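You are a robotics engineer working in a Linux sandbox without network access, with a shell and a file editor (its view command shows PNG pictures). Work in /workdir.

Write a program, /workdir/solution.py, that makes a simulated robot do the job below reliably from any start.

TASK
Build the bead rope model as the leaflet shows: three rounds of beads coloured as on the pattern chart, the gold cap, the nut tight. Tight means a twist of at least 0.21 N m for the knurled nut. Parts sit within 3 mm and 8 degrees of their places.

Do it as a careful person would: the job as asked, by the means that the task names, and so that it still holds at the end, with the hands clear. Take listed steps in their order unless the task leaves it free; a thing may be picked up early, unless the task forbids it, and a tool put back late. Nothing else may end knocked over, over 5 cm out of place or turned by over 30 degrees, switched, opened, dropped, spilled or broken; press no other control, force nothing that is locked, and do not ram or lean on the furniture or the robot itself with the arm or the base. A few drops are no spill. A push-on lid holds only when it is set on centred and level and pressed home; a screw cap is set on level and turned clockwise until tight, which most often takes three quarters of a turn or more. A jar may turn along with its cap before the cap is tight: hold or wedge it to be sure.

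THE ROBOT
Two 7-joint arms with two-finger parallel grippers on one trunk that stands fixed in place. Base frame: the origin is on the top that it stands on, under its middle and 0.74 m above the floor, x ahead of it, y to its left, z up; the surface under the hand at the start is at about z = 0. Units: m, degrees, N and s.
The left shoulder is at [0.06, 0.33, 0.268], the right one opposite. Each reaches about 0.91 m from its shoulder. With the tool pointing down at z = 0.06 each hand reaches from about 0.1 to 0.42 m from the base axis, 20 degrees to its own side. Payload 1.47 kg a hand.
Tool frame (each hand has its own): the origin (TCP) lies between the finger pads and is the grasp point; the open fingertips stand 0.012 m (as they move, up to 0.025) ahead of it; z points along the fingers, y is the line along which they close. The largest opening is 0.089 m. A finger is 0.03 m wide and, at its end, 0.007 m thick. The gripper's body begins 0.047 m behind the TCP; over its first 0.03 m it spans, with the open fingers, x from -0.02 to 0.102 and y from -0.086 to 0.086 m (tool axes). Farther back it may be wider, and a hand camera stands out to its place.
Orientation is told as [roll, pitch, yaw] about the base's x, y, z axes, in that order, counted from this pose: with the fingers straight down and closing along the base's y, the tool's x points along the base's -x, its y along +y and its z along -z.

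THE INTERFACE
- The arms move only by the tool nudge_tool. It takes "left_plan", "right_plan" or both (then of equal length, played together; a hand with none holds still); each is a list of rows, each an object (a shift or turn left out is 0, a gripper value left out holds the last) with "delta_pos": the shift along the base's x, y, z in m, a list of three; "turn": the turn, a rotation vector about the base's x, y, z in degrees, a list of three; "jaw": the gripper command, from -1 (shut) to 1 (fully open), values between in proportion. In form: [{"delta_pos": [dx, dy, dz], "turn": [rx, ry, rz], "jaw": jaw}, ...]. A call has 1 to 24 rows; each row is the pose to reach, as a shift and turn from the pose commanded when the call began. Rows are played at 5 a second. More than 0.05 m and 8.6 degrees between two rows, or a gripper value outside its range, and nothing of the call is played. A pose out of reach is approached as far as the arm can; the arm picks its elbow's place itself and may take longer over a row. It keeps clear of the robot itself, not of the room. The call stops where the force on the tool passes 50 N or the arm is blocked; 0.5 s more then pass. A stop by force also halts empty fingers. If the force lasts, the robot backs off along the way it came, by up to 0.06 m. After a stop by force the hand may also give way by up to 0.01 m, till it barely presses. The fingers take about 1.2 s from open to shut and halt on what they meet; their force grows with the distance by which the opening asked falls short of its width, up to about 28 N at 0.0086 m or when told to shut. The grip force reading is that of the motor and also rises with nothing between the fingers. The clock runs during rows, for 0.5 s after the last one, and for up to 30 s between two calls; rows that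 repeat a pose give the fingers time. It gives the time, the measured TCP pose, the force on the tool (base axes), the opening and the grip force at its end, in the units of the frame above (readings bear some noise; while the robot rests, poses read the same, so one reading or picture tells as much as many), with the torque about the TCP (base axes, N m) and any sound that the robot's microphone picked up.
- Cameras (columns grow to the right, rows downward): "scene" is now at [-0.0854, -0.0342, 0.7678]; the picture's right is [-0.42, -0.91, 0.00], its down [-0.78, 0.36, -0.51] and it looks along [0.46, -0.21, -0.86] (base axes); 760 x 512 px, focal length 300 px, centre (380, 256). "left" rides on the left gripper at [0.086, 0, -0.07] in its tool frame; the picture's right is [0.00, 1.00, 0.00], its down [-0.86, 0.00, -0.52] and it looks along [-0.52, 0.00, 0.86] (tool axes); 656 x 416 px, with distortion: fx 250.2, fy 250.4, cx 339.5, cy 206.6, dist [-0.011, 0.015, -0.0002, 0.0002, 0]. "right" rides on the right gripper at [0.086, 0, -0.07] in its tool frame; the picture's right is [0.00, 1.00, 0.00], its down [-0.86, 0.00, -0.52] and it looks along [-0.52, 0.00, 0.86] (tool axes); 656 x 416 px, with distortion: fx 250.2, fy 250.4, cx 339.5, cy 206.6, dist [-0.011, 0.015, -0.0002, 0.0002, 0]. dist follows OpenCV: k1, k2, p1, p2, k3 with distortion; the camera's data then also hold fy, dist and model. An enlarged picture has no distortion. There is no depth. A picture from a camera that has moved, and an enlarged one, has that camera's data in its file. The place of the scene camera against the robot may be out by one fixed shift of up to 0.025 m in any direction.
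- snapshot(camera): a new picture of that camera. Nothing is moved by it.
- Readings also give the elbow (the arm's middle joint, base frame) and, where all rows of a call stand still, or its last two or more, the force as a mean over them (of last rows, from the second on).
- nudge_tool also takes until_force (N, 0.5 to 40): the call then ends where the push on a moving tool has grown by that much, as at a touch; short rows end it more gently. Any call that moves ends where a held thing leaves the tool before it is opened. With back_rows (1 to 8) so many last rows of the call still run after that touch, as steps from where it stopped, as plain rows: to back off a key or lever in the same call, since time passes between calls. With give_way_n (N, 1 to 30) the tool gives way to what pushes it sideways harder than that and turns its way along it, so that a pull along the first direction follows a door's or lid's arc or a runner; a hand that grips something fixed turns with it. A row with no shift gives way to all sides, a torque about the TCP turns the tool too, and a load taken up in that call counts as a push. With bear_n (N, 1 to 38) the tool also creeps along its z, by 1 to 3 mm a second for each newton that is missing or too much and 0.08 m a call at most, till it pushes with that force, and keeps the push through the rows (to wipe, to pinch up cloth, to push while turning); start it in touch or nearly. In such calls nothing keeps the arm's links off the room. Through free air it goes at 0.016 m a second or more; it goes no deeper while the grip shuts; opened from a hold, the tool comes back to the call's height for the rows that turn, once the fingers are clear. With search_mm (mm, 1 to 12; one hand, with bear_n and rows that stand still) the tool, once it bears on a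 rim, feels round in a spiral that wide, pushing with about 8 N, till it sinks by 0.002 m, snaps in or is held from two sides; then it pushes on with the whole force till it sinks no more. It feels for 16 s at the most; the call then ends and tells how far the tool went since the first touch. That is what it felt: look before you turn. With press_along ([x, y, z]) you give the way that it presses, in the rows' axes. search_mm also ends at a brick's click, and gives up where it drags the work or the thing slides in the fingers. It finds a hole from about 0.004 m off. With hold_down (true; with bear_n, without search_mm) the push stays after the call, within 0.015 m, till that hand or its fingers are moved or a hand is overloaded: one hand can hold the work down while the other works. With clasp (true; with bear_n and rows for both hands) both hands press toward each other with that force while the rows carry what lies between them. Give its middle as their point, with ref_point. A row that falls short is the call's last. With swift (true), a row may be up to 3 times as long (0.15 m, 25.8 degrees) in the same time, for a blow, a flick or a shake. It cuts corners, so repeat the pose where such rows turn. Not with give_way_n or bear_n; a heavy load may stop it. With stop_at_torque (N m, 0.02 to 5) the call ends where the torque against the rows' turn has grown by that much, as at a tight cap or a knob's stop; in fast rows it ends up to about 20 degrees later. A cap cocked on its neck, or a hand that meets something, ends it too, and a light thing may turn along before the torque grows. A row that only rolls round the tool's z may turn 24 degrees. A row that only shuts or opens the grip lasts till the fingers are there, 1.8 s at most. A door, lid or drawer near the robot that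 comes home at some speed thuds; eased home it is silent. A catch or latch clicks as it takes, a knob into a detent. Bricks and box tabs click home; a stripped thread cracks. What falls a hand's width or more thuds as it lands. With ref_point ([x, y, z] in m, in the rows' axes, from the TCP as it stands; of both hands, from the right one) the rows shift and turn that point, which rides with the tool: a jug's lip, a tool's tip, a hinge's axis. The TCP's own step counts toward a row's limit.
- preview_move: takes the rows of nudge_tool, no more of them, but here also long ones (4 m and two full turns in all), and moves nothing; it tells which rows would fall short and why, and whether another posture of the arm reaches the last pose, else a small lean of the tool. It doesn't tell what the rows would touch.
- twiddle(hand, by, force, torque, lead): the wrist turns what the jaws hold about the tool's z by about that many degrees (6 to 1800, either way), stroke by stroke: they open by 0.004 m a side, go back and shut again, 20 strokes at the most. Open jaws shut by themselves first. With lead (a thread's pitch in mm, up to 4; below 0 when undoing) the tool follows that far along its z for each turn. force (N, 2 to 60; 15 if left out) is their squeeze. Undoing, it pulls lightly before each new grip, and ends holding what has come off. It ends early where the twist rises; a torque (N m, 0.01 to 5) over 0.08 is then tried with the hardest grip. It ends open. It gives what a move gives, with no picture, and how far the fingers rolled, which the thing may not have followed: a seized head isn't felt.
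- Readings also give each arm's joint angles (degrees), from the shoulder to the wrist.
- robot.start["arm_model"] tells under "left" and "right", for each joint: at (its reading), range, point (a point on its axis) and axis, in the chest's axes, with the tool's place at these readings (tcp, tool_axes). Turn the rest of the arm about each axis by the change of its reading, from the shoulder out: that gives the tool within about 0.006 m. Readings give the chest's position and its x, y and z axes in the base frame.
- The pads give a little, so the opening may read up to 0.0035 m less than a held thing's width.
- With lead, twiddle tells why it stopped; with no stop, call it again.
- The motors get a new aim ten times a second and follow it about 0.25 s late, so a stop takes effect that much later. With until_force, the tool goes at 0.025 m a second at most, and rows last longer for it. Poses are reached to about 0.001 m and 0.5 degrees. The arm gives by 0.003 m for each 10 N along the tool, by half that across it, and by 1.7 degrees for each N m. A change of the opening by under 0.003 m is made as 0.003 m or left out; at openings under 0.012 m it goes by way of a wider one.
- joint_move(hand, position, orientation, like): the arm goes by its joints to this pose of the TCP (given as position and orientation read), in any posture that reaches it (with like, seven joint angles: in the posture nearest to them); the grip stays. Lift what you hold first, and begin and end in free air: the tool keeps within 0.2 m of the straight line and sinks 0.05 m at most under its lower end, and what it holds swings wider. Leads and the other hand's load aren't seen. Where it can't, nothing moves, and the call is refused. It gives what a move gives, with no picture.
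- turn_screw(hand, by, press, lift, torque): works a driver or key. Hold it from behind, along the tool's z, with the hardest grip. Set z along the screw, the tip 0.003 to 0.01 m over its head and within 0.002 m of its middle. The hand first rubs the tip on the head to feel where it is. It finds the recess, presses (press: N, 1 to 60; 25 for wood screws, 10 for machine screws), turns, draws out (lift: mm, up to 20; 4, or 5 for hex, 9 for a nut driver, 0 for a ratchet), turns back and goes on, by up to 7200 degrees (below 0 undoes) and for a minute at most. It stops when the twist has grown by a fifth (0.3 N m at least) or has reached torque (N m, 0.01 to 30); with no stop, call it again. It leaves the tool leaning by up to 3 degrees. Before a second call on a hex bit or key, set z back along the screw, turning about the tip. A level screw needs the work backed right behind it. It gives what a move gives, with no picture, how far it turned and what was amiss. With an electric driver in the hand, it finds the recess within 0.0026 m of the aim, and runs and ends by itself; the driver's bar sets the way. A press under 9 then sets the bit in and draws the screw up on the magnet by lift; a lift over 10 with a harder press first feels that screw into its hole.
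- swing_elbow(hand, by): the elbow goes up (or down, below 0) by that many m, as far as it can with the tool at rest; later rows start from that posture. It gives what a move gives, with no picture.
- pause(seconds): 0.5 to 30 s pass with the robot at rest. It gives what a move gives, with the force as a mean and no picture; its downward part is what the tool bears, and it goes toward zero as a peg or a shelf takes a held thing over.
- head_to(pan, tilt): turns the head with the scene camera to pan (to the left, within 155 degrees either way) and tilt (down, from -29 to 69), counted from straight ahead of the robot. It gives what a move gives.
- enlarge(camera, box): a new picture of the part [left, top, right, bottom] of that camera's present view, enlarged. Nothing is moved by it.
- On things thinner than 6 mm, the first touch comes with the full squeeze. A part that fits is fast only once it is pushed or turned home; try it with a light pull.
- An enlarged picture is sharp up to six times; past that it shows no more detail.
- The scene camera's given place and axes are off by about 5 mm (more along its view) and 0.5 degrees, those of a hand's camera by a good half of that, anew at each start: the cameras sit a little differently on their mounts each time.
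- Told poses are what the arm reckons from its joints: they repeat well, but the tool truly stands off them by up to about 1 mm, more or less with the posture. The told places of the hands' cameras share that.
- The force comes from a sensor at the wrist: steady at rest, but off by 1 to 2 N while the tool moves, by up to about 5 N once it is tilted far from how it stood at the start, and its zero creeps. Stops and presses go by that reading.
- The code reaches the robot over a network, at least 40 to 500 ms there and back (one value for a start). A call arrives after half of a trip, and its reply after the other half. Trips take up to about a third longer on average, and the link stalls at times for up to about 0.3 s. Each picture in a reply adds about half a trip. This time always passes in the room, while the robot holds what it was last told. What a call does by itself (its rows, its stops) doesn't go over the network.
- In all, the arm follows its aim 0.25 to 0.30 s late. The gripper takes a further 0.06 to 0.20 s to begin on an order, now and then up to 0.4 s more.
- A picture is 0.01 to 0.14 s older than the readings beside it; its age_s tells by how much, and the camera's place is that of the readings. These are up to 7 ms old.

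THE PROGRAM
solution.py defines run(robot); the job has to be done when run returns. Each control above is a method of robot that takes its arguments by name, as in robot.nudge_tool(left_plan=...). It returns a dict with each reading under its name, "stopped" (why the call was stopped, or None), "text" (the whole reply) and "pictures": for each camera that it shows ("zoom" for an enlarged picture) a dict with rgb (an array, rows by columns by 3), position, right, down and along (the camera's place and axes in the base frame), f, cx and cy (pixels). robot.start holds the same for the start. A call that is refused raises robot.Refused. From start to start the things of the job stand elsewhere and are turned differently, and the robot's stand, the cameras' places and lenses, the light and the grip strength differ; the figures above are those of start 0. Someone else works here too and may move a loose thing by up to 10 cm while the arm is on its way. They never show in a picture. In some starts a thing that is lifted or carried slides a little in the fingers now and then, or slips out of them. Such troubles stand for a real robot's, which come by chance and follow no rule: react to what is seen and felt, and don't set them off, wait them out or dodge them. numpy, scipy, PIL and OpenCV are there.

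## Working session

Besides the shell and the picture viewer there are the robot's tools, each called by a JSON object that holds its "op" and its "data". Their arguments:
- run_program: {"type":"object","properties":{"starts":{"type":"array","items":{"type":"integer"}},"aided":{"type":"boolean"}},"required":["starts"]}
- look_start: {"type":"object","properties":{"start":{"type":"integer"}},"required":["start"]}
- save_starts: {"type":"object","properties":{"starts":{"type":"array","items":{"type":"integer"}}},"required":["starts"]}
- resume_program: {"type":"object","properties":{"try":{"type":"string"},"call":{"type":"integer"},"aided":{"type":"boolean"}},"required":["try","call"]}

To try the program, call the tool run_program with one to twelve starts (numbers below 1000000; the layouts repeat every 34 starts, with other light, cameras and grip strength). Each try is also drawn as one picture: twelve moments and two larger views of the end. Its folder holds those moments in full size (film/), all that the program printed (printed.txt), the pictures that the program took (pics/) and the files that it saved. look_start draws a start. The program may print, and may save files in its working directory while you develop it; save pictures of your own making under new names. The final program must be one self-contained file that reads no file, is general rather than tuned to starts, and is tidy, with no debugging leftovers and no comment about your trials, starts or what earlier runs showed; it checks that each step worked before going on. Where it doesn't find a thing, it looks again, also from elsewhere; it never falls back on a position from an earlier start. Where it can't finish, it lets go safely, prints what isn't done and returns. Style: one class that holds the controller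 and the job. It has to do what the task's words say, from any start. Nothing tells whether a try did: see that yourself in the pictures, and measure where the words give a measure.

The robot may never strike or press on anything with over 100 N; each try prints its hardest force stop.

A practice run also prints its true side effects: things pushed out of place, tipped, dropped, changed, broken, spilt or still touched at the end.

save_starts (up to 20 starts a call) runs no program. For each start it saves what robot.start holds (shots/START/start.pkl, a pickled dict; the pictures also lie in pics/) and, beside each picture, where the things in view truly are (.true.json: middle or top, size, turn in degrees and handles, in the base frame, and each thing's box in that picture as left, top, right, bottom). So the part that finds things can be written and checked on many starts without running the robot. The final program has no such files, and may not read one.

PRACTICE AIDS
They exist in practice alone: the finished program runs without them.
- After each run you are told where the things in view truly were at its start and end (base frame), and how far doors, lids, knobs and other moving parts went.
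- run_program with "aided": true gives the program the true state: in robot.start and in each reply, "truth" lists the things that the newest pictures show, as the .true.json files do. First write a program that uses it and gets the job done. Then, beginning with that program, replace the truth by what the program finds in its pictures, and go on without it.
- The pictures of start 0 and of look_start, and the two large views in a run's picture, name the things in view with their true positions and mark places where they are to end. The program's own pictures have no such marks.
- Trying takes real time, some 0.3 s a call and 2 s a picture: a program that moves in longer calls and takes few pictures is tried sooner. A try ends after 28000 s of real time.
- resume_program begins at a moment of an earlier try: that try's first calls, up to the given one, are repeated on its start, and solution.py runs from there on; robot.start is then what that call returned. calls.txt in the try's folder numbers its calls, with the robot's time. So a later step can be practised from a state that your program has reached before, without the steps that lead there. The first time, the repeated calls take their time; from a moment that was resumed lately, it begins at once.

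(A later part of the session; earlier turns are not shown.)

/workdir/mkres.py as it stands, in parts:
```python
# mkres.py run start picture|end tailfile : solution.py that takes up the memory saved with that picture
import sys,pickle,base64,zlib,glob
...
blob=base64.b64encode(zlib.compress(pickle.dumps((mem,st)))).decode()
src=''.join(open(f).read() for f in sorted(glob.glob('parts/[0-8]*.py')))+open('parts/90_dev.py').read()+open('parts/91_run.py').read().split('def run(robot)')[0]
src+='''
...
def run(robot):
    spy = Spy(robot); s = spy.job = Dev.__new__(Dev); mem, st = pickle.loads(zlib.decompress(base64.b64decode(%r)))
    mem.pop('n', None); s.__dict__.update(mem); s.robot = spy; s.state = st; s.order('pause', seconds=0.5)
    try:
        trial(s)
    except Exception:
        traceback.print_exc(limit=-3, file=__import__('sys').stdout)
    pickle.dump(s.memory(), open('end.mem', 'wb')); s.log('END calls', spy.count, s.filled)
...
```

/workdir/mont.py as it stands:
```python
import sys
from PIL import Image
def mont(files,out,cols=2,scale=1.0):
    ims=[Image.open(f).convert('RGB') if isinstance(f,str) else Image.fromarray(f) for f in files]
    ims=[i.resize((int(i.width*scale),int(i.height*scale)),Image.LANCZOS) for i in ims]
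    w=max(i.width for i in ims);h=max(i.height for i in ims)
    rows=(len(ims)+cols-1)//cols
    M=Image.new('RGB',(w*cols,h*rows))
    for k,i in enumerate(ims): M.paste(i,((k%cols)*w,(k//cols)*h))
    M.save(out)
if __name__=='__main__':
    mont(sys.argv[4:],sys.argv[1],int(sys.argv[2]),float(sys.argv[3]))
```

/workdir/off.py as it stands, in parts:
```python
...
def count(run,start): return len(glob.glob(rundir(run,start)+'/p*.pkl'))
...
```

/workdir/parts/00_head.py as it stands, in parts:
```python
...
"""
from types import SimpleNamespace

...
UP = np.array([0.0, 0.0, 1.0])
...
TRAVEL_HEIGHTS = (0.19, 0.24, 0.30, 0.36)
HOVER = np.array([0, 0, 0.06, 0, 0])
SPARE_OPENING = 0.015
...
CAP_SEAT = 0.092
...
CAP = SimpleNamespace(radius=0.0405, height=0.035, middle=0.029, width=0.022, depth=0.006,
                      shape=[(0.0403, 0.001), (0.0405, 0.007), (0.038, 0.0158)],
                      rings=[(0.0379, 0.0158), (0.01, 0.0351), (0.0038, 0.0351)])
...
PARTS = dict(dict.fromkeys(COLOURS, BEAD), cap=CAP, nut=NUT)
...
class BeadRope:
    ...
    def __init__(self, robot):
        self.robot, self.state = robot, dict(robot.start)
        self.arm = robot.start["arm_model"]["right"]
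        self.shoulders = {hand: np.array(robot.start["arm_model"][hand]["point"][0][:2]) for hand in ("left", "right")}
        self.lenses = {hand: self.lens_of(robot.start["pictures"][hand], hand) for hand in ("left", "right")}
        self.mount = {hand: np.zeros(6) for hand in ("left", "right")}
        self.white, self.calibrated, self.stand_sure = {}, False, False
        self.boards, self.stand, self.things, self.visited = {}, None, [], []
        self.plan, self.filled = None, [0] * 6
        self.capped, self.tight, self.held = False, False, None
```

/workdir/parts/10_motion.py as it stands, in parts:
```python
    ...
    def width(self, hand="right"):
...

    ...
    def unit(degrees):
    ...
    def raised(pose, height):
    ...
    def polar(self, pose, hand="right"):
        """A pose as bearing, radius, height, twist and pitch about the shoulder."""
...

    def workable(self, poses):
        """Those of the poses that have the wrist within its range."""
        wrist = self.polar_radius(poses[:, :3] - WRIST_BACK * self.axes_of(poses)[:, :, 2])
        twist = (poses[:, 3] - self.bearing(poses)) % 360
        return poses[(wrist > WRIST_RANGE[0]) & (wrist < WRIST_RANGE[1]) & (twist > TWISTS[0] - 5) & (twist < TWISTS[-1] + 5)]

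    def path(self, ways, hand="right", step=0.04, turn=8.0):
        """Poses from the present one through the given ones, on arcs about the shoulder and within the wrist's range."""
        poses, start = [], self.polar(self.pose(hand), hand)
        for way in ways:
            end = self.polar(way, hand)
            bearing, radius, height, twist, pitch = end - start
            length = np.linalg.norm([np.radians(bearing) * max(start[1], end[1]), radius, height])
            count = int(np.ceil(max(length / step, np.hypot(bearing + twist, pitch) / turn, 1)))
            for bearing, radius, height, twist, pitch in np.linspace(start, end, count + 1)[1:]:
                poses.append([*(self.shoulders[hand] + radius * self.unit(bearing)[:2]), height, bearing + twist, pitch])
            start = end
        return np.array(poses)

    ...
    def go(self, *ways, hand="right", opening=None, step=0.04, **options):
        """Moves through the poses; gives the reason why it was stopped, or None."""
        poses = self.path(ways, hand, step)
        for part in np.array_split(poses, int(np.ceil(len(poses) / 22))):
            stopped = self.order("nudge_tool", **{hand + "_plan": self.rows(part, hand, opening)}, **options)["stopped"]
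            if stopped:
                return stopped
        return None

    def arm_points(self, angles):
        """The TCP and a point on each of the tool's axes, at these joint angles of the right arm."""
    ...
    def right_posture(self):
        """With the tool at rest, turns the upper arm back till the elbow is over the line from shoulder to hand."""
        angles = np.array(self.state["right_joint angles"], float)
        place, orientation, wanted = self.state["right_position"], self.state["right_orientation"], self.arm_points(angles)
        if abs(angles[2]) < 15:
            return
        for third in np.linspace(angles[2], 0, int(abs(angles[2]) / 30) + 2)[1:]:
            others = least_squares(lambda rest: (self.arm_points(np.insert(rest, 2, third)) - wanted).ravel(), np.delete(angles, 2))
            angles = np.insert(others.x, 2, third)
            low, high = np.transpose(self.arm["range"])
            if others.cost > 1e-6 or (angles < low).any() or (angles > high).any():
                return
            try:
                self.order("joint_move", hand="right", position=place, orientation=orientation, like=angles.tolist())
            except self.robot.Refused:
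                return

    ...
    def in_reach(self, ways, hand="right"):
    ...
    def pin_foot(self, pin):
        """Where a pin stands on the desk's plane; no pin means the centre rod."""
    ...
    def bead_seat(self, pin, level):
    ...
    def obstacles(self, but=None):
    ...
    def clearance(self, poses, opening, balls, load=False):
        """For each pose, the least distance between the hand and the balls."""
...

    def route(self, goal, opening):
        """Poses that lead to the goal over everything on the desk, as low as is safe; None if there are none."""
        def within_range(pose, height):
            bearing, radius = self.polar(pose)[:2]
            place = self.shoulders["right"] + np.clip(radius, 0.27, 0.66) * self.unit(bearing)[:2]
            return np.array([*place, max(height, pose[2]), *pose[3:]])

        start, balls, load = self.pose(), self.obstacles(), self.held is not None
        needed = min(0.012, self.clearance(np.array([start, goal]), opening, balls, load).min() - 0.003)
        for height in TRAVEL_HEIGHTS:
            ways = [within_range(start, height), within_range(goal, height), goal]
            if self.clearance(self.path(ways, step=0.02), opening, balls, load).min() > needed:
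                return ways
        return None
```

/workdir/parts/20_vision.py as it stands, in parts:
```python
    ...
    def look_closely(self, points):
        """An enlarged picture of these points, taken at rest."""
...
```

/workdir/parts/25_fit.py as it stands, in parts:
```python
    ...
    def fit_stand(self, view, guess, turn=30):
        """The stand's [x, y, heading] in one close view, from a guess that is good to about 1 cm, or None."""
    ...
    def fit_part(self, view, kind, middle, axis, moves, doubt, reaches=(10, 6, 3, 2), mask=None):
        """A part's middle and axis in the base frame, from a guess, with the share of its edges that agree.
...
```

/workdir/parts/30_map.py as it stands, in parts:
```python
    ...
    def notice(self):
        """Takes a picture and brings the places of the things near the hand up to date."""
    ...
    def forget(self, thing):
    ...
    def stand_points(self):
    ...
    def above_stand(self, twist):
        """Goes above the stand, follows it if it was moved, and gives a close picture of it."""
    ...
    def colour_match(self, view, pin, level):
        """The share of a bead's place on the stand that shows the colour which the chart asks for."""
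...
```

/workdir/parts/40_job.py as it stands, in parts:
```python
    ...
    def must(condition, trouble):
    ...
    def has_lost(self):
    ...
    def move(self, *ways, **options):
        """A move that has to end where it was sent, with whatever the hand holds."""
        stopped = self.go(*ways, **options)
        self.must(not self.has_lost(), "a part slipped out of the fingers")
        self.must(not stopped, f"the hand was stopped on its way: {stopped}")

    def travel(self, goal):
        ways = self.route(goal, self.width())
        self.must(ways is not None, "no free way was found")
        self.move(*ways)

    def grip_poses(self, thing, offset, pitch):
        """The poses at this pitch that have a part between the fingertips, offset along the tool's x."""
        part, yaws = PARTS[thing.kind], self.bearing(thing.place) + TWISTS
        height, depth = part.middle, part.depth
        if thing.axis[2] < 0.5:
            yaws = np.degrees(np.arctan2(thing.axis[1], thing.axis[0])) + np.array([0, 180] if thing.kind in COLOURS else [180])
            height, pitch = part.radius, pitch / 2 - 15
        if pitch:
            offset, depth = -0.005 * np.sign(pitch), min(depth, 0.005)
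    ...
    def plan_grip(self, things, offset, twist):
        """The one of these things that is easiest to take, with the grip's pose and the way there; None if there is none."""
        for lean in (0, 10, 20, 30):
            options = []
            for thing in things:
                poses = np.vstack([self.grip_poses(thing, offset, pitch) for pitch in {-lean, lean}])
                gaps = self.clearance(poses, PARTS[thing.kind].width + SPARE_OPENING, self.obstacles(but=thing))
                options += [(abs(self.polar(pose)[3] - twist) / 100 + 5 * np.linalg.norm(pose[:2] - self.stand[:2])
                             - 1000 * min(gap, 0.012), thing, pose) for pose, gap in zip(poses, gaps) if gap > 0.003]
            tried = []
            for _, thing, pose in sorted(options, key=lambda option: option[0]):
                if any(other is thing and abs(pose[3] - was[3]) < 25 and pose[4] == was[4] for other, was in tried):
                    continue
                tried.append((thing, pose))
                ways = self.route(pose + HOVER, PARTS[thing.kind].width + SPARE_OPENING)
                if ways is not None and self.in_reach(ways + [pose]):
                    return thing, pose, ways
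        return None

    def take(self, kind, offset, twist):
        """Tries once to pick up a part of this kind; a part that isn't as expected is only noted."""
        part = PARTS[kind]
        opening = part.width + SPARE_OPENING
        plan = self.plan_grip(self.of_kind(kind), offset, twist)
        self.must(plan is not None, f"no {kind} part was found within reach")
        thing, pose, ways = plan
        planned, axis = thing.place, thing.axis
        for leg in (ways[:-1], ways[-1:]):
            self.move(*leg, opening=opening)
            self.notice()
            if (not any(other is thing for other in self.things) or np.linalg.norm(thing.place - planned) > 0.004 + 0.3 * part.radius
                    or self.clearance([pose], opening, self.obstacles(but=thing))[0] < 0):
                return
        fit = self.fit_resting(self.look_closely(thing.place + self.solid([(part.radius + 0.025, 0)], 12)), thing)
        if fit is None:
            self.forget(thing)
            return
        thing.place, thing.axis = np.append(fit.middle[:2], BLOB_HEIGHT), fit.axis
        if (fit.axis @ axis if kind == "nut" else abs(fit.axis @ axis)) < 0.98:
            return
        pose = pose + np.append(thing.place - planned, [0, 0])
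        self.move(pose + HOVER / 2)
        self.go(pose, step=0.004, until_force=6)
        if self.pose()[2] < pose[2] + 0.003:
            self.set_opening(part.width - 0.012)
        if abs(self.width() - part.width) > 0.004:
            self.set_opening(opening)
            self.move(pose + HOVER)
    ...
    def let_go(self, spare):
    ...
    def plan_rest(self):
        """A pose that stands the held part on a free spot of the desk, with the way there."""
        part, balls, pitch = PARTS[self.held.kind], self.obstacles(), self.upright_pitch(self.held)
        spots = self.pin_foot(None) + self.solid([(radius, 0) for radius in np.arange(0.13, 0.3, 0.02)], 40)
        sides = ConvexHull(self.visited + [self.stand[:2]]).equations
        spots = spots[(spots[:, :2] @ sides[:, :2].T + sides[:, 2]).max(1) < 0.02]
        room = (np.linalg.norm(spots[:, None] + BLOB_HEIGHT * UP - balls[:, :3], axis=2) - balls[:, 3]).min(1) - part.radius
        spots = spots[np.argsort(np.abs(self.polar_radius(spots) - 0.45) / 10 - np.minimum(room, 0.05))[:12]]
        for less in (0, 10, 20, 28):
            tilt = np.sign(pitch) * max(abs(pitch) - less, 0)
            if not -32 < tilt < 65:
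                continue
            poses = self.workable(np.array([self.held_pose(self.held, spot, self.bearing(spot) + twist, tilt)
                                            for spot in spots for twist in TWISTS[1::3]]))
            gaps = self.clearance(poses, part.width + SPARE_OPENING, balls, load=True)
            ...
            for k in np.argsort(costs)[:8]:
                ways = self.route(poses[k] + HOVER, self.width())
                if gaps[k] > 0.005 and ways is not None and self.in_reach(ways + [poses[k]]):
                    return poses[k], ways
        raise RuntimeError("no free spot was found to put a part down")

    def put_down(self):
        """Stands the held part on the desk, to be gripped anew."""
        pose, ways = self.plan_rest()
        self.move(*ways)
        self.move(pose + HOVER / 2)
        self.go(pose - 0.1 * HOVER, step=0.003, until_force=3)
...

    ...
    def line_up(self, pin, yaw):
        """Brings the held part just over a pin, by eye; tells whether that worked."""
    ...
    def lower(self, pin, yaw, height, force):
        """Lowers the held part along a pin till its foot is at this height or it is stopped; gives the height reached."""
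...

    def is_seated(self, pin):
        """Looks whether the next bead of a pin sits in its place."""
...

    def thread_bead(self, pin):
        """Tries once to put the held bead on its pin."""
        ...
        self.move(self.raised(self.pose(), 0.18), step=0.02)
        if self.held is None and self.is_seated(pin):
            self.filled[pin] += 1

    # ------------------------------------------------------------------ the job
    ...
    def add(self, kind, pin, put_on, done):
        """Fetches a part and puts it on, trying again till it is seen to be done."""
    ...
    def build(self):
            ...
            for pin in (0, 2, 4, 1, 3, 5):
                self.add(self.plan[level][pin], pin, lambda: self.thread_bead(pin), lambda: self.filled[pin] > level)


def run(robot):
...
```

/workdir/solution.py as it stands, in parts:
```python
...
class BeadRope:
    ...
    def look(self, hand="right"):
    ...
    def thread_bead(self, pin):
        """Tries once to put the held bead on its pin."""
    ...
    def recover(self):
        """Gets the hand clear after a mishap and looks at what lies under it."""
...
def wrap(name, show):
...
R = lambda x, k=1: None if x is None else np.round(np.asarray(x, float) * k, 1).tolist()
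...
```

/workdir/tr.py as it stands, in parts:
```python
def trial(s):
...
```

```bash
cd /workdir; cat parts/30_map.py; cat off.py sh.py; cat tr.py
```

```text
    # ------------------------------------------------------------------ knowing where things are

    def still_needed(self, kind):
        """How many parts of this kind should lie on the desk."""
        if kind in COLOURS:
            count = sum(self.plan[level][pin] == kind for pin in range(6) for level in range(self.filled[pin], 3))
        else:
            count = not (self.capped if kind == "cap" else self.tight)
        return count - (self.held is not None and self.held.kind == kind)

    def of_kind(self, kind):
        return [thing for thing in self.things if thing.kind == kind]

    def all_known(self):
        return all(len(self.of_kind(kind)) >= self.still_needed(kind) for kind in PARTS)

    def sweep(self, lookout):
        """Pictures taken all round from above this place."""
        twists = np.linspace(25, 325, 6)[::1 if self.polar(self.pose())[3] < 175 else -1]
        poses = [np.array([*lookout, self.bearing(lookout) + twist, 0]) for twist in twists]
        opening = None if self.held else 0.089
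        if self.boards:
            self.travel(poses[0])
        views = []
        for pose in poses:
            self.must(not self.go(pose, opening=opening), "the hand was stopped while looking round")
            views.append(self.look())
        return views

    def list_things(self, views):
        groups = self.agreed([blob for view in views for blob in self.detect(view)], 0.02)
        self.things = [thing for kind in PARTS
                       for thing in [g for g in groups if g.kind == kind and g.votes > 1][:self.still_needed(kind)]]
        self.visited += [thing.place[:2] for thing in self.things]

    def look_round(self, views=()):
        """Looks for the stand and the loose parts from one place after another, till all are found."""
        views = list(views)
        for lookout in LOOKOUTS:
            if views:
                self.list_things(views)
                if self.all_known():
                    return
            views += self.sweep(lookout)
            self.follow_stand(views[-6:])
        self.list_things(views)

    def follow_stand(self, views):
        """Takes up the stand's new place if these pictures show that it was moved."""
        place = self.spot_stand(views)
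        if place is not None and np.linalg.norm(place - self.stand[:2]) > 0.02:
            self.stand[:2], self.stand_sure = place, False

    def notice(self):
        """Takes a picture and brings the places of the things near the hand up to date."""
        def near(thing, reach):
            return np.linalg.norm(thing.place[:2] - view.tool[0][:2]) < reach

        def gone(thing):
            pixels = self.project(view, thing.place + self.solid([(0.7 * PARTS[thing.kind].radius, 0)], 12))
            return (near(thing, 0.12) and self.unmasked(view, pixels, blind, 10).all()
                    and self.sample(np.float32(masks[thing.kind][-1]), pixels).mean() < 0.3)

        view = self.look()
        self.follow_stand([view])
        sightings = [seen for seen in self.detect(view) if near(seen, 0.2)]
        blind, masks, kept = self.blind_mask(view), self.masks(view), []
        self.paint(view, blind, self.stand_points())
        for thing in self.things:
            same = [seen for seen in sightings if seen.kind == thing.kind and np.linalg.norm(seen.place - thing.place) < 0.02]
            if same:
                thing.place = same[0].place
                sightings = [seen for seen in sightings if seen is not same[0]]
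            if same or not gone(thing):
                kept.append(thing)
        self.things = kept
        for seen in sightings:
            if seen.kind in COLOURS or len(self.of_kind(seen.kind)) < self.still_needed(seen.kind):
                self.things.append(seen)

    def forget(self, thing):
        self.things = [other for other in self.things if other is not thing]

    def stand_points(self):
        return self.pin_foot(None) + self.solid([(STAND_RADIUS + 0.01, 0.015), (PIN_RING, PIN_TOP), (0.005, ROD_TOP)], 16)

    def above_stand(self, twist):
        """Goes above the stand, follows it if it was moved, and gives a close picture of it."""
        for _ in range(6):
            self.travel(np.array([*self.stand[:2], 0.2, self.bearing(self.stand) + twist, 0]))
            place = self.spot_stand([self.look()])
            if place is None:
                self.follow_stand(self.sweep(LOOKOUTS[0]))
                continue
            shift, self.stand[:2] = np.linalg.norm(place - self.stand[:2]), place
            if shift < 0.015:
                return self.look_closely(self.stand_points())
        raise RuntimeError("the stand wasn't found")

    def colour_match(self, view, pin, level):
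        """The share of a bead's place on the stand that shows the colour which the chart asks for."""
        pixels = self.project(view, self.bead_seat(pin, level) + self.solid([(0.0078, 0.011), (0.0128, 0.005)], 16))
        return self.tinted(self.sample(view.hsv, pixels), self.plan[level][pin]).mean()

    def measure_stand(self):
        """Finds the stand anew, from two sides that agree; the beads on it tell which pin is which."""
        def match(heading):
            self.stand = np.append(pose[:2], heading)
            return sum(self.colour_match(view, pin, count - 1) for pin, count in enumerate(self.filled) if count)

        heading, last, twist = self.stand[2], None, self.polar(self.pose())[3]
        for twist in sorted(np.arange(45, 330, 55), key=lambda other: abs(other - twist)):
            view = self.above_stand(twist)
            pose = self.fit_stand(view, np.append(self.stand[:2], heading))
            if pose is None:
                continue
            pose[2] = max(pose[2] + np.arange(-180, 180, 60), key=lambda other: match(other) - abs(other - heading) / 600)
            self.stand = pose
            if last is not None and (np.abs(pose - last) < [0.002, 0.002, 4 if min(self.filled) < 3 else 360]).all():
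                self.stand_sure = True
                self.things = [thing for thing in self.things if np.linalg.norm(thing.place[:2] - pose[:2]) > STAND_RADIUS]
                return
            last = pose.copy()
        raise RuntimeError("the stand couldn't be measured")

    def calibrate(self):
        """Measures how the camera sits on the hand, and the stand's pose, from four sides of the stand."""
        for attempt in range(4):
            views, guesses = [], []
            for twist in (np.arange(40, 311, 90) - 5 * attempt)[::1 if self.polar(self.pose())[3] < 175 else -1]:
                views.append(self.above_stand(twist))
                guesses.append(self.fit_stand(views[-1], self.stand))
            if all(guess is not None for guess in guesses) and np.ptp(guesses, axis=0)[:2].max() < 0.025:
                result = self.fit_mount(views, guesses)
                if result is not None:
                    (self.mount["right"], self.stand), self.calibrated, self.stand_sure = result, True, True
                    return
        raise RuntimeError("the stand couldn't be measured")

    def study_chart(self, views):
        """Reads the chart from close in front of it."""
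        dots = self.board_points(self.boards["chart"], CHART_DOTS.reshape(-1, 2))
        close = []
        for distance, side in ((0.15, 0), (0.18, -0.08), (0.2, 0.08)):
            place = (self.boards["chart"] * [1, 1, 0] + 0.39 * UP - distance * self.unit(self.boards["chart"][2] + 90)
                     + side * self.unit(self.boards["chart"][2]))
            poses = np.array([[*place, self.bearing(place) + twist, 0] for twist in TWISTS])
            sights = [self.view_from((place, axes), self.width()) for axes in self.axes_of(poses)]
            hidden = [(~self.unmasked(sight, self.project(sight, dots), sight.fingers, 15)).sum()
                      + np.linalg.norm(self.project(sight, dots) - sight.centre, axis=1).mean() / sight.f for sight in sights]
            self.travel(poses[np.argmin(hidden)])
            close.append(self.look_closely(self.board_corners("chart")[:4]))
            pose = self.find_board("chart", views + close)
            self.boards["chart"] = self.boards["chart"] if pose is None else pose
            self.plan = self.read_chart(close)
            if self.plan is not None:
                return
        raise RuntimeError("the chart couldn't be read")

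    def survey(self):
        """Finds the boards, the stand and the parts, and reads the chart."""
        self.must(not self.go(LEFT_PARKED, hand="left"), "the left hand was stopped on its way aside")
        views, boards, place = [], {}, None
        for lookout in LOOKOUTS:
            views += self.sweep(lookout)
            boards = {name: self.find_board(name, views) for name in BOARDS}
            if all(pose is not None for pose in boards.values()):
                self.boards = boards
                place = self.spot_stand(views)
            if place is not None:
                break
        self.must(place is not None, "the leaflet, the chart or the stand wasn't found")
        self.stand = np.append(place, 0)
        self.calibrate()
        pose = self.find_board("leaflet", views)
        self.boards["leaflet"] = self.boards["leaflet"] if pose is None else pose
        self.study_chart(views)
        self.stand[2] -= 60 * np.round((self.stand[2] - self.boards["chart"][2]) / 60)
        self.look_round(views)

import numpy as np, cv2, time, json, pickle, glob, copy, sys
from mont import mont
exec(''.join(open(f).read() for f in sorted(glob.glob('/workdir/parts/[0-8]*.py'))))
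np.set_printoptions(precision=4,suppress=True,linewidth=200)
def rundir(run,start): return '/workdir/runs/%03d_start%d'%(run,start)
def L(run,start,n,job=None):
    """job and view of picture n"""
    pic,st,truth,mem=pickle.load(open(rundir(run,start)+'/p%03d.pkl'%n,'rb'))
    j=job or BeadRope.__new__(BeadRope)
    if job is None: j.__dict__.update(mem)
    j.state=st; j.truth=truth
    v=j.make_view(pic,'right'); v.n=n
    return j,v
def count(run,start): return len(glob.glob(rundir(run,start)+'/p*.pkl'))
def u8(v,g=1): return np.uint8(np.clip(np.maximum(v.rgb,0)**g*255,0,255))
def dots(im,P,c=(0,0,255),r=1):
    for p in np.reshape(P,(-1,2)):
        if abs(p).max()<3000: cv2.circle(im,(int(round(p[0])),int(round(p[1]))),r,c,-1)
    return im
def label(im,t):
    cv2.putText(im,str(t),(4,18),0,0.6,(0,0,0),3); cv2.putText(im,str(t),(4,18),0,0.6,(255,255,255),1); return im
R=lambda x,k=1: None if x is None else np.round(np.asarray(x,float)*k,1).tolist()
from off import *
# sh.py cols run:start:n,n,...
cols=int(sys.argv[1]); ims=[]
for a in sys.argv[2:]:
    run,start,ns=a.split(':')
    for n in map(int,ns.split(',')):
        j,v=L(int(run),int(start),n); ims.append(label(cv2.resize(u8(v,0.8),(656,418)),'s%s p%d t%.1f w%.1f'%(start,n,j.state['time_s'],j.width()*1e3)))
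mont(ims,'v/a.png',cols,1 if cols<4 else 0.75)
def trial(s):
    s.arm = s.robot.start['arm_model']['right']
    def P(b, r, z, tw, p): return np.array([*(s.shoulders['right'] + r * s.unit(b)[:2]), z, b + tw, p])
    s.go(s.raised(s.pose(), 0.25))
    s.go(P(-20, 0.5, 0.25, 300, 0)); s.right_posture(); s.go(P(-20, 0.5, 0.25, 180, 0)); s.right_posture()
    s.go(P(50, 0.3, 0.2, 180, 0)); s.right_posture()
    s.things = []
    balls = s.obstacles()
    for pan in (-20, 150):
      s.order('head_to', pan=pan, tilt=60)
      for place in ((0.046, -0.10), (0.079, 0.05), (0.025, -0.195), (0.06, -0.23)):
        if pan == -20 and place[1] < -0.15: continue
        print(pan, place, s.bearing(np.array(place)))
        th = SimpleNamespace(kind='teal', place=np.array([*place, 0.012]), axis=UP)
        for p in (-30, -15, 0, 15, 30):
            line = ''
            W = s.workable; s.workable = lambda x: x; poses = s.grip_poses(th, 0, p)[1::3]; s.workable = W
            for pose in poses:
                gap = s.clearance([pose], 0.044, balls)[0]
                if not len(W(pose[None])): line += '    w  '; continue
                if gap < -0.01: line += '    g  '; continue
                a = s.polar(pose); up = pose + HOVER
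                far = up + np.r_[0.1, 0, 0.03, 0, 0]
                rows = s.path([P(50, 0.3, 0.2, a[3], p), far, up, pose], step=0.15, turn=35)
                t = s.robot.preview_move(right_plan=s.rows(rows))['text']
                k = len(rows) - int(t.split('row ')[1].split(',')[0].split(' ')[0]) if 'short' in t else 0
                line += ' %2d:' % (gap * 1e3) + ('ok ' if 'every row' in t else ('b' if 'body' in t else 'j' if 'joint' in t else '?') + ('A' if 'another posture' in t else '-') + str(k))
            print('   %3d' % p, line)
    print(TWISTS[1::3])
```

```bash
cd /workdir; python3 - <<'EOF'
import re
def sub(f, a, b, n=1):
    s=open(f).read(); assert s.count(a)>=1, (f,a); s=s.replace(a,b) if n==0 else s.replace(a,b,n); open(f,'w').write(s)
m='parts/10_motion.py'
sub(m,'''    def workable(self, poses):''','''    def from_polar(self, polar, hand="right"):
        bearing, radius, height, twist, pitch = polar
        return np.array([*(self.shoulders[hand] + radius * self.unit(bearing)[:2]), height, bearing + twist, pitch])

    def workable(self, poses):''')
sub(m,'''            for bearing, radius, height, twist, pitch in np.linspace(start, end, count + 1)[1:]:
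                poses.append([*(self.shoulders[hand] + radius * self.unit(bearing)[:2]), height, bearing + twist, pitch])
''','''            poses += [self.from_polar(polar, hand) for polar in np.linspace(start, end, count + 1)[1:]]
''')
sub(m,"int(abs(angles[2]) / 30) + 2","int(abs(angles[2]) / 22) + 2")
sub(m,"if abs(angles[2]) < 15:","if abs(angles[2]) < 18:")
s=open(m).read(); i=s.index("    def route(self, goal, opening):")
s=s[:i]+'''    def route(self, goal, opening):
        """Two raised poses that lead to the goal over everything on the desk, as low as is safe; None if there are none."""
        def gates(pose, height):
            bearing, radius, _, twist, pitch = self.polar(pose)
            return [self.from_polar([bearing - aside, np.clip(radius, 0.27, 0.66), max(height, pose[2]), twist, pitch])
                    for aside in ((0, 15, 30) if bearing > 55 else (0,))]

        start, balls, load = self.pose(), self.obstacles(), self.held is not None
        needed = min(0.012, self.clearance(np.array([start, goal]), opening, balls, load).min() - 0.003)
        for height in TRAVEL_HEIGHTS:
            for ways in product(gates(start, height), gates(goal, height)):
                if self.clearance(self.path([*ways, goal], step=0.02), opening, balls, load).min() > needed:
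                    return ways
        return None
'''
open(m,'w').write(s)
sub('parts/00_head.py',"from types import SimpleNamespace","from itertools import product\nfrom types import SimpleNamespace")
sub('parts/00_head.py',"self.capped, self.tight, self.held = False, False, None","self.capped, self.tight, self.held, self.failed_grips = False, False, None, []")
j='parts/40_job.py'
sub(j,'''        self.must(not stopped, f"the hand was stopped on its way: {stopped}")

    def travel(self, goal):
        ways = self.route(goal, self.width())
        self.must(ways is not None, "no free way was found")
        self.move(*ways)
''','''        self.must(not stopped, f"the hand was stopped on its way: {stopped}")
        miss = self.pose() - ways[-1]
        self.must(np.linalg.norm(miss[:3]) < 0.008 and np.abs((miss[3:] + 180) % 360 - 180).max() < 5, "the arm fell short")

    def follow(self, ways, **options):
        """Goes along a route, with the elbow set right at each of its raised poses."""
        self.must(ways is not None, "no free way was found")
        for way in ways:
            self.move(way, **options)
            self.right_posture()

    def travel(self, goal):
        self.follow(self.route(goal, self.width()))
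        self.move(goal)
''')
s=open(j).read(); a=s.index("            tried = []\n"); b=s.index("        return None\n\n    def take")
s=s[:a]+'''            tried = list(self.failed_grips)
            for _, thing, pose in sorted(options, key=lambda option: option[0]):
                if any((np.abs(pose - other) < [0.02, 0.02, 0.02, 25, 1]).all() for other in tried):
                    continue
                tried.append(pose)
                ways = self.route(pose + HOVER, PARTS[thing.kind].width + SPARE_OPENING)
                if ways is not None:
                    return thing, pose, ways
'''+s[b:]
open(j,'w').write(s)
sub(j,'''        self.must(plan is not None, f"no {kind} part was found within reach")
        thing, pose, ways = plan
        planned, axis = thing.place, thing.axis
        for leg in (ways[:-1], ways[-1:]):
            self.move(*leg, opening=opening)
            self.notice()
            if (not any(other is thing for other in self.things) or np.linalg.norm(thing.place - planned) > 0.004 + 0.3 * part.radius
                    or self.clearance([pose], opening, self.obstacles(but=thing))[0] < 0):
                return
''','''        if plan is None:
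            self.failed_grips = []
            raise RuntimeError(f"no {kind} part was found within reach")
        thing, pose, ways = plan
        planned, axis = thing.place, thing.axis

        def unchanged():
            self.notice()
            return (any(other is thing for other in self.things) and np.linalg.norm(thing.place - planned) < 0.004 + 0.3 * part.radius
                    and self.clearance([pose], opening, self.obstacles(but=thing))[0] > 0)

        self.follow(ways, opening=opening)
        if not unchanged():
            return
        self.failed_grips.append(pose)
        if not self.in_reach([pose + HOVER, pose]):
            return
        self.move(pose + HOVER)
        if not unchanged():
            self.failed_grips.pop()
            return
''')
sub(j,'''        self.forget(thing)
        self.move(pose + HOVER)

    # ---''','''        self.forget(thing)
        self.failed_grips = []
        self.move(pose + HOVER)

    # ---''')
sub(j,'''                ways = self.route(poses[k] + HOVER, self.width())
                if gaps[k] > 0.005 and ways is not None and self.in_reach(ways + [poses[k]]):
                    return poses[k], ways
''','''                if gaps[k] > 0.005 and self.route(poses[k] + HOVER, self.width()) is not None:
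                    return poses[k]
''')
sub(j,'''"""A pose that stands the held part on a free spot of the desk, with the way there."""''','''"""A pose that stands the held part on a free spot of the desk."""''')
sub(j,'''        pose, ways = self.plan_rest()
        self.move(*ways)
''','''        pose = self.plan_rest()
        self.travel(pose + HOVER)
''')
s=open(j).read(); a=s.index("    def is_seated(self, pin):"); b=s.index("    def thread_bead")
s=s[:a]+'''    def seen_at(self, kind, middle, view):
        """Tells whether a part of this kind shows in the view, upright with its middle at this place."""
        fit = self.fit_part(view, kind, middle, UP, np.eye(3)[[0, 1, 2, 0, 1]], [0.001, 0.001, 0.001, 2, 2], (6, 3, 2))
        return fit.share > 0.6 and np.linalg.norm(fit.middle - middle) < 0.003 and fit.axis[2] > np.cos(np.radians(7))

    def confirm(self, test):
        """Looks at the stand from where the hand is, then from other sides, till a view passes the test."""
        twist = self.polar(self.pose())[3]
        for turn in (0, 60, 120):
            view = (self.above_stand(twist + turn * np.sign(175 - twist)) if turn else self.look_closely(self.stand_points()))
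            stand = self.fit_stand(view, self.stand, turn=3)
            self.stand = self.stand if stand is None else stand
            if test(view):
                return True
        return False

'''+s[b:]
open(j,'w').write(s)
sub(j,'''        if self.held is None and self.is_seated(pin):
            self.filled[pin] += 1
''','''        level = self.filled[pin]
        if self.held is None and self.confirm(lambda view: self.seen_at(self.plan[level][pin], self.bead_seat(pin, level), view)
                                              and self.colour_match(view, pin, level) > 0.3):
            self.filled[pin] += 1

    def put_cap(self):
        """Tries once to put the held cap on the centre rod."""
        yaw = self.bearing(self.stand) + 90
        if not self.line_up(None, yaw):
            return
        if self.lower(None, yaw, CAP_SEAT - 0.004, 4) < CAP_SEAT + 0.004 or self.has_lost():
            self.let_go(0.01)
        self.move(self.raised(self.pose(), 0.19), step=0.02)
        if self.held is None:
            self.capped = True
            self.capped = self.confirm(lambda view: self.seen_at("cap", self.pin_foot(None) + (CAP_SEAT + CAP.middle) * UP, view))
''')
sub(j,'''lambda: self.filled[pin] > level)
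''','''lambda: self.filled[pin] > level)
        self.add("cap", None, self.put_cap, lambda: self.capped)
''')
d='parts/90_dev.py'
r='parts/91_run.py'
import os
print(open(r).read()[:200])
EOF
grep -n "is_seated\|in_reach" parts/9*.py
```

```text
wrap('calibrate', lambda s, r: (R(s.mount['right'][:3], 1e3), R(np.degrees(s.mount['right'][3:])), s.stand))
wrap('survey', lambda s, r: ([''.join(c[0] for c in x) for x in s.plan], s.stand, s.boards,
parts/91_run.py:6:wrap('in_reach', lambda s, r, w: None if r else (R(s.polar(w[-1])[[0,3,4]]), R(s.polar(w[-1])[1],1e3)))
parts/91_run.py:15:wrap('is_seated', lambda s, r, pin: (r, pin, s.filled[pin], s.seat_fit))
```

```bash
cd /workdir; python3 - <<'EOF'
def sub(f, a, b):
    s=open(f).read(); assert a in s, (f,a); open(f,'w').write(s.replace(a,b,1))
r='parts/91_run.py'
sub(r,"wrap('is_seated', lambda s, r, pin: (r, pin, s.filled[pin], s.seat_fit))","""def sa(s, r, kind, middle, view):
    fit = s.fit_part(view, kind, middle, UP, np.eye(3)[[0, 1, 2, 0, 1]], [0.001, 0.001, 0.001, 2, 2], (6, 3, 2))
    return bool(r), kind, round(fit.share, 2), R(fit.middle - middle, 1e3), R(np.degrees(fit.axis[:2]))
wrap('seen_at', sa)
wrap('confirm', lambda s, r, t: (r, s.filled))""")
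sub('mkres.py',"s.robot = spy;","s.__dict__.setdefault('failed_grips', []); s.__dict__.setdefault('arm', robot.start['arm_model']['right']); s.robot = spy;")
open('tr.py','w').write('''def trial(s):
    s.recover()
    for level in range(3):
        for pin in (0, 2, 4, 1, 3, 5):
            if s.filled[pin] <= level:
                s.add(s.plan[level][pin], pin, lambda: s.thread_bead(pin), lambda: s.filled[pin] > level)
    s.add("cap", None, s.put_cap, lambda: s.capped)
    s.look()
''')
EOF
tail -3 runs/011_start13/calls.txt; tail -3 runs/011_start17/calls.txt; tail -12 runs/011_start13/printed.txt | cut -c1-200; python3 mkres.py 11 13 end tr.py; python3 -m pyflakes solution.py
```

```text
578 629.7 s preview_move
579 630.6 s nudge_tool
580 630.8 s snapshot
557 798.0 s preview_move
558 799.2 s nudge_tool
559 799.6 s snapshot
 630.6 c580 p130 recover (5, [357.5, -160.8, -24.3])
Traceback (most recent call last):
  File "solution.py", line 1319, in run
    job.build()
    ~~~~~~~~~^^
  File "solution.py", line 1245, in build
    self.add(self.plan[level][pin], pin, lambda: self.thread_bead(pin), lambda: self.filled[pin] > level)
    ~~~~~~~~^^^^^^^^^^^^^^^^^^^^^^^^^^^^^^^^^^^^^^^^^^^^^^^^^^^^^^^^^^^^^^^^^^^^^^^^^^^^^^^^^^^^^^^^^^^^^
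  File "solution.py", line 1239, in add
    raise RuntimeError(f"a {kind} part couldn't be put on")
RuntimeError: a teal part couldn't be put on
 630.6 END calls 580 [3, 2, 3, 2, 3, 2]
python3.13: No module named pyflakes
```

{"op": "resume_program", "data": {"try": "011_start13", "call": 532, "aided": true}}

```text
start 13: the program ran to its end; ended at 952 s after 299 calls; force stops 0; side effects: none; picture: runs/016_start13/film.png
truly, at the start (base frame, m): pin stand middle [0.358, -0.162, 0.068], turned 35.0 degrees; pink model bead middle [0.406, -0.327, 0.011], turned 111.0 degrees; yellow model bead middle [0.208, -0.268, 0.011], turned 36.0 degrees; teal model bead middle [0.508, -0.334, 0.011], turned 19.0 degrees; pink model bead middle [0.152, 0.009, 0.011], turned -56.0 degrees; yellow model bead middle [0.099, -0.156, 0.011], turned -45.0 degrees; teal model bead middle [0.618, -0.408, 0.011], turned -112.0 degrees; teal model bead middle [0.5, -0.405, 0.011], turned -53.0 degrees; pink model bead middle [0.561, -0.179, 0.011], turned -26.0 degrees; yellow model bead middle [0.384, -0.012, 0.011], turned 7.0 degrees; teal model bead middle [0.179, -0.166, 0.011], turned 124.0 degrees; pink model bead middle [0.422, -0.446, 0.011], turned -3.0 degrees; yellow model bead middle [0.487, -0.206, 0.011], turned 37.0 degrees; yellow model bead middle [0.561, -0.5, 0.011], turned -154.0 degrees; teal model bead middle [0.252, 0.132, 0.011], turned -126.0 degrees; pink model bead middle [0.123, -0.099, 0.011], turned -102.0 degrees
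truly, at the end (base frame, m): pin stand middle [0.358, -0.162, 0.068], turned 35.0 degrees; pink model bead middle [0.388, -0.175, 0.037], turned 133.0 degrees; yellow model bead middle [0.328, -0.148, 0.081], turned 2.0 degrees; teal model bead middle [0.354, -0.128, 0.037], turned 65.0 degrees; pink model bead middle [0.331, -0.181, 0.059], turned -107.0 degrees; yellow model bead middle [0.327, -0.148, 0.059], turned 8.0 degrees; teal model bead middle [0.618, -0.408, 0.011], turned -112.0 degrees; teal model bead middle [0.387, -0.175, 0.059], turned -8.0 degrees; pink model bead middle [0.328, -0.148, 0.037], turned -18.0 degrees; yellow model bead middle [0.385, -0.143, 0.037], turned 41.0 degrees; teal model bead middle [0.331, -0.181, 0.081], turned -58.0 degrees; pink model bead middle [0.36, -0.194, 0.081], turned 67.0 degrees; yellow model bead middle [0.331, -0.181, 0.037], turned 47.0 degrees; yellow model bead middle [0.561, -0.5, 0.011], turned -154.0 degrees; teal model bead middle [0.361, -0.195, 0.037], turned 154.0 degrees; pink model bead middle [0.385, -0.142, 0.059], turned -121.0 degrees
2 p51 fit_stand [357.5, -161.1, -24.2]
 863.8 c222 p51 seen_at (False, 'pink', 0.52, [-0.5, 0.8, -0.3], [-0.2, -1.4])
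 869.5 c228 p53 fit_stand [357.4, -161.4, -22.9]
 869.5 c228 p53 seen_at (False, 'pink', 0.45, [0.2, -0.1, 0.3], [0.8, 0.6])
 876.2 c235 p55 fit_stand [357.4, -161.7, -24.2]
 876.2 c235 p55 seen_at (False, 'pink', 0.29, [-1.0, -0.8, 0.5], [0.8, 1.7])
 876.2 c235 p55 confirm (False, [3, 3, 3, 3, 3, 2])
 876.2 c235 p55 plan_grip ('pink', [423.0, -447.5], [30.4, 0.0], [0.2, 0.19], np.float64(-0.005))
 887.5 c244 p58 fit_resting (0.76, [-0.7, 0.7], [0.0, 0.0, 1.0])
 893.5 c248 p58 take (0.0268, [-5.8, -0.0, 17.4])
 899.6 c253 p59 fit_held [0.92, [-8.6, 0.1, 17.1], [-1.8, -0.7], 'true', [-7.6, 0.4, 17.7], 2]
 899.6 c253 p59 fit_stand [357.4, -161.1, -24.4]
 908.8 c260 p60 fit_held [0.86, [-8.0, 0.0, 16.7], [-2.2, -0.6], 'true', [-8.4, -0.3, 17.8], 1]
 908.8 c260 p60 fit_stand [357.2, -161.2, -24.2]
 915.0 c265 p60 lower (5, [90.0, 89.7], [1.1, 0.3, 0.0])
 918.8 c269 p61 fit_stand [357.1, -161.0, -24.3]
 918.8 c269 p61 seen_at (True, 'pink', 0.73, [-0.7, -0.2, 1.7], [-0.0, -1.0])
 918.8 c269 p61 confirm (True, [3, 3, 3, 3, 3, 2])
 918.8 c269 p61 plan_grip ('cap', [292.5, -337.8], [170.0, 0.0], [0.19, 0.19], 0.0)
 925.4 c277 p64 fit_resting (0.88, [-6.3, 0.7], [0.0, -0.0, 1.0])
 931.5 c281 p64 take (0.0212, [-0.1, -0.0, 18.4])
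 936.7 c286 p65 fit_held [0.87, [-0.3, 0.0, 18.6], [-0.2, -0.1]]
 936.7 c286 p65 fit_stand [357.5, -161.5, -24.7]
 941.5 c291 p66 fit_held [0.96, [-0.4, 0.0, 18.7], [-0.2, -0.1]]
 941.5 c291 p66 fit_stand [357.5, -161.2, -24.6]
 948.2 REPLY nudge_tool stopped in row 18 (right hand): the force on the tool changed by as much as was asked; the commanded pose now lies on the row's line, as far along as the tool got | right_position: [0.3573, -0.1613, 0.1396] / right_orientation: [-0.3, -0.2, 119.6] / right_wrist_force: [0.4, 0.1, 1.1] / right_ft_torque: [-0.06, 0.11, -0.01] / right_gripper_width: 0.0212 / right_finger_force: 28.0 / right joints allow a turn about the tool's z of: [130.0, -310.0] / stopped in row 18 (right hand): the force on the tool changed by as much as was asked; the commanded pose now lies on the row's line, as far along as the tool got
 948.2 c294 p66 lower (None, [88.0, 91.9], [0.4, 0.1, 1.1])
 952.0 c298 p67 fit_stand [357.4, -161.4, -24.6]
 952.0 c298 p67 seen_at (True, 'cap', 0.74, [-0.3, 0.4, -0.1], [-0.3, 0.5])
 952.0 c298 p67 confirm (True, [3, 3, 3, 3, 3, 3])
 952.0 END calls 299 [3, 3, 3, 3, 3, 3]
```

```bash
cd /workdir; grep -v "fit_stand\|fit_held" runs/016_start13/printed.txt | cut -c1-230; python3 -c "
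import pickle
m=pickle.load(open('runs/016_start13/end.mem','rb')); print(m['plan']); print([(t.kind,t.place.round(3).tolist()) for t in m['things']])"
```

```text
 610.0 c3 p1 recover (5, [357.5, -160.8, -24.3])
 610.0 c3 p1 plan_grip ('teal', [46.6, -101.7], [40.8, 0.0], [0.19, 0.19], np.float64(-0.005))
 618.6 c12 p4 fit_resting (0.78, [-0.2, -1.0], [-0.0, 0.0, 1.0])
 625.0 c16 p4 take (0.0268, [-4.6, -0.0, 17.7])
 647.2 c34 p6 lower (1, [92.0, 92.0], [0.9, 0.3, 0.1])
 650.8 c38 p7 seen_at (False, 'teal', 0.84, [-1.2, 1.9, 2.2], [1.1, 0.8])
 656.2 c44 p9 seen_at (True, 'teal', 0.82, [-0.4, 0.4, 1.3], [0.2, -0.9])
 656.2 c44 p9 confirm (True, [3, 2, 3, 2, 3, 2])
 656.2 c44 p9 plan_grip ('yellow', [99.8, -154.7], [329.8, 10.0], [0.2, 0.19], np.float64(-0.005))
 669.1 c53 p12 fit_resting (0.84, [-0.4, 0.3], [-0.0, 0.0, 1.0])
 670.3 REPLY nudge_tool None | right_position: [0.0986, -0.1553, 0.091] / right_orientation: [0.1, 9.9, 47.2] / right_wrist_force: [0.6, 0.3, 0.2] / right_ft_torque: [-0.02, 0.05, 0.0] / right_gripper_width: 0.0439 / right_finger_
Trying the yellow part again: the arm fell short
 671.9 c56 p13 recover (5, [357.2, -161.3, -24.4])
 671.9 c56 p13 plan_grip ('yellow', [99.7, -155.5], [200.2, -10.0], [0.19, 0.19], np.float64(-0.005))
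 682.4 c64 p16 fit_resting (0.77, [0.0, 0.5], [-0.0, 0.0, 1.0])
 683.6 REPLY nudge_tool None | right_position: [0.0997, -0.1565, 0.0915] / right_orientation: [0.0, -10.2, -82.7] / right_wrist_force: [0.8, 0.5, 0.2] / right_ft_torque: [-0.05, 0.09, -0.02] / right_gripper_width: 0.0439 / right_f
Trying the yellow part again: the arm fell short
 685.2 c67 p17 recover (5, [357.2, -161.3, -24.4])
 685.2 c67 p17 plan_grip ('yellow', [99.1, -156.0], [169.9, -10.0], [0.19, 0.19], np.float64(-0.005))
 691.6 c75 p20 fit_resting (0.81, [0.2, -0.2], [-0.0, -0.0, 1.0])
 692.8 REPLY nudge_tool None | right_position: [0.0984, -0.1572, 0.0919] / right_orientation: [-0.1, -9.8, -112.5] / right_wrist_force: [1.0, 0.0, 0.0] / right_ft_torque: [0.01, 0.13, -0.01] / right_gripper_width: 0.0439 / right_f
Trying the yellow part again: the arm fell short
 694.4 c78 p21 recover (5, [357.2, -161.3, -24.4])
 694.4 c78 p21 plan_grip ('yellow', [99.1, -155.7], [30.2, 10.0], [0.19, 0.19], np.float64(-0.005))
 703.8 c86 p24 fit_resting (0.88, [0.1, -0.5], [0.0, 0.0, 1.0])
 710.0 c90 p24 take (0.0268, [-5.1, -0.0, 19.2])
 724.9 c102 p26 lower (3, [90.0, 89.8], [0.7, 0.6, 0.3])
 728.5 c106 p27 seen_at (False, 'yellow', 0.31, [0.7, -0.3, -0.0], [-0.2, 0.5])
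 734.0 c112 p29 seen_at (False, 'yellow', 0.24, [-1.3, -0.9, 0.1], [3.2, 0.2])
 739.5 c118 p31 seen_at (False, 'yellow', 0.44, [0.1, -1.1, -0.2], [0.6, 2.3])
 739.5 c118 p31 confirm (False, [3, 3, 3, 2, 3, 2])
 739.5 c118 p31 plan_grip ('yellow', [209.1, -269.0], [310.6, 20.0], [0.2, 0.19], np.float64(-0.005))
 743.6 c122 p32 in_reach ([21.7, 310.6, 20.0], 162.5)
 743.6 c122 p32 take (0.0439, None)
 743.6 c122 p32 plan_grip ('yellow', [208.6, -269.4], [239.4, -20.0], [0.19, 0.19], np.float64(-0.005))
 751.2 c130 p35 fit_resting (0.74, [0.1, -1.2], [0.0, -0.0, 1.0])
 752.9 REPLY nudge_tool None | right_position: [0.2083, -0.2673, 0.0718] / right_orientation: [-0.2, -20.0, -97.8] / right_wrist_force: [0.9, 0.6, -0.1] / right_ft_torque: [-0.08, 0.11, -0.04] / right_gripper_width: 0.0439 / right
Trying the yellow part again: the arm fell short
 754.4 REPLY nudge_tool None | right_position: [0.2075, -0.2672, 0.1344] / right_orientation: [0.5, -20.1, -97.9] / right_wrist_force: [1.3, 0.4, -0.3] / right_ft_torque: [-0.08, 0.16, -0.07] / right_gripper_width: 0.0439 / right_
 754.4 c133 p36 recover (4, [357.4, -161.6, -24.0])
 754.4 c133 p36 plan_grip ('yellow', [207.9, -267.8], [209.6, -20.0], [0.19, 0.19], np.float64(-0.005))
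 760.8 c141 p39 fit_resting (0.82, [-0.6, -0.9], [0.0, -0.0, 1.0])
 767.0 c145 p39 take (0.0268, [4.8, -0.0, 20.0])
 782.1 REPLY nudge_tool stopped in row 13 (right hand): the force on the tool changed by as much as was asked; the commanded pose now lies on the row's line, as far along as the tool got | right_position: [0.5142, -0.2724, 0.0315]
 784.6 c157 p39 put_down (4, [357.4, -161.6, -24.0])
 784.6 c157 p39 plan_grip ('yellow', [511.8, -272.8], [309.5, 0.0], [0.19, 0.19], np.float64(-0.005))
 793.0 c165 p42 fit_resting (0.78, [-0.2, -0.1], [0.0, -0.0, 1.0])
 799.1 c169 p42 take (0.0268, [-4.8, -0.0, 18.1])
 816.8 c184 p44 lower (3, [91.0, 90.5], [1.0, 0.0, 0.1])
 820.8 c188 p45 seen_at (True, 'yellow', 0.76, [0.5, -0.1, 1.7], [-0.7, 0.3])
 820.8 c188 p45 confirm (True, [3, 3, 3, 2, 3, 2])
 820.8 c188 p45 plan_grip ('pink', [484.2, -64.0], [30.3, 0.0], [0.19, 0.19], np.float64(-0.005))
 836.3 c199 p48 fit_resting (0.75, [-1.0, -0.1], [-0.0, 0.0, 1.0])
 842.5 c203 p48 take (0.0268, [-5.5, 0.0, 17.8])
 860.1 c218 p50 lower (5, [91.0, 90.7], [0.9, 0.6, 0.2])
 863.8 c222 p51 seen_at (False, 'pink', 0.52, [-0.5, 0.8, -0.3], [-0.2, -1.4])
 869.5 c228 p53 seen_at (False, 'pink', 0.45, [0.2, -0.1, 0.3], [0.8, 0.6])
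 876.2 c235 p55 seen_at (False, 'pink', 0.29, [-1.0, -0.8, 0.5], [0.8, 1.7])
 876.2 c235 p55 confirm (False, [3, 3, 3, 3, 3, 2])
 876.2 c235 p55 plan_grip ('pink', [423.0, -447.5], [30.4, 0.0], [0.2, 0.19], np.float64(-0.005))
 887.5 c244 p58 fit_resting (0.76, [-0.7, 0.7], [0.0, 0.0, 1.0])
 893.5 c248 p58 take (0.0268, [-5.8, -0.0, 17.4])
 915.0 c265 p60 lower (5, [90.0, 89.7], [1.1, 0.3, 0.0])
 918.8 c269 p61 seen_at (True, 'pink', 0.73, [-0.7, -0.2, 1.7], [-0.0, -1.0])
 918.8 c269 p61 confirm (True, [3, 3, 3, 3, 3, 2])
 918.8 c269 p61 plan_grip ('cap', [292.5, -337.8], [170.0, 0.0], [0.19, 0.19], 0.0)
 925.4 c277 p64 fit_resting (0.88, [-6.3, 0.7], [0.0, -0.0, 1.0])
 931.5 c281 p64 take (0.0212, [-0.1, -0.0, 18.4])
 948.2 REPLY nudge_tool stopped in row 18 (right hand): the force on the tool changed by as much as was asked; the commanded pose now lies on the row's line, as far along as the tool got | right_position: [0.3573, -0.1613, 0.1396]
 948.2 c294 p66 lower (None, [88.0, 91.9], [0.4, 0.1, 1.1])
 952.0 c298 p67 seen_at (True, 'cap', 0.74, [-0.3, 0.4, -0.1], [-0.3, 0.5])
 952.0 c298 p67 confirm (True, [3, 3, 3, 3, 3, 3])
 952.0 END calls 299 [3, 3, 3, 3, 3, 3]
[['pink', 'yellow', 'teal', 'pink', 'yellow', 'teal'], ['teal', 'pink', 'yellow', 'teal', 'pink', 'yellow'], ['yellow', 'teal', 'pink', 'yellow', 'teal', 'pink']]
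[('nut', [0.571, -0.363, 0.012]), ('teal', [0.62, -0.409, 0.012])]
```

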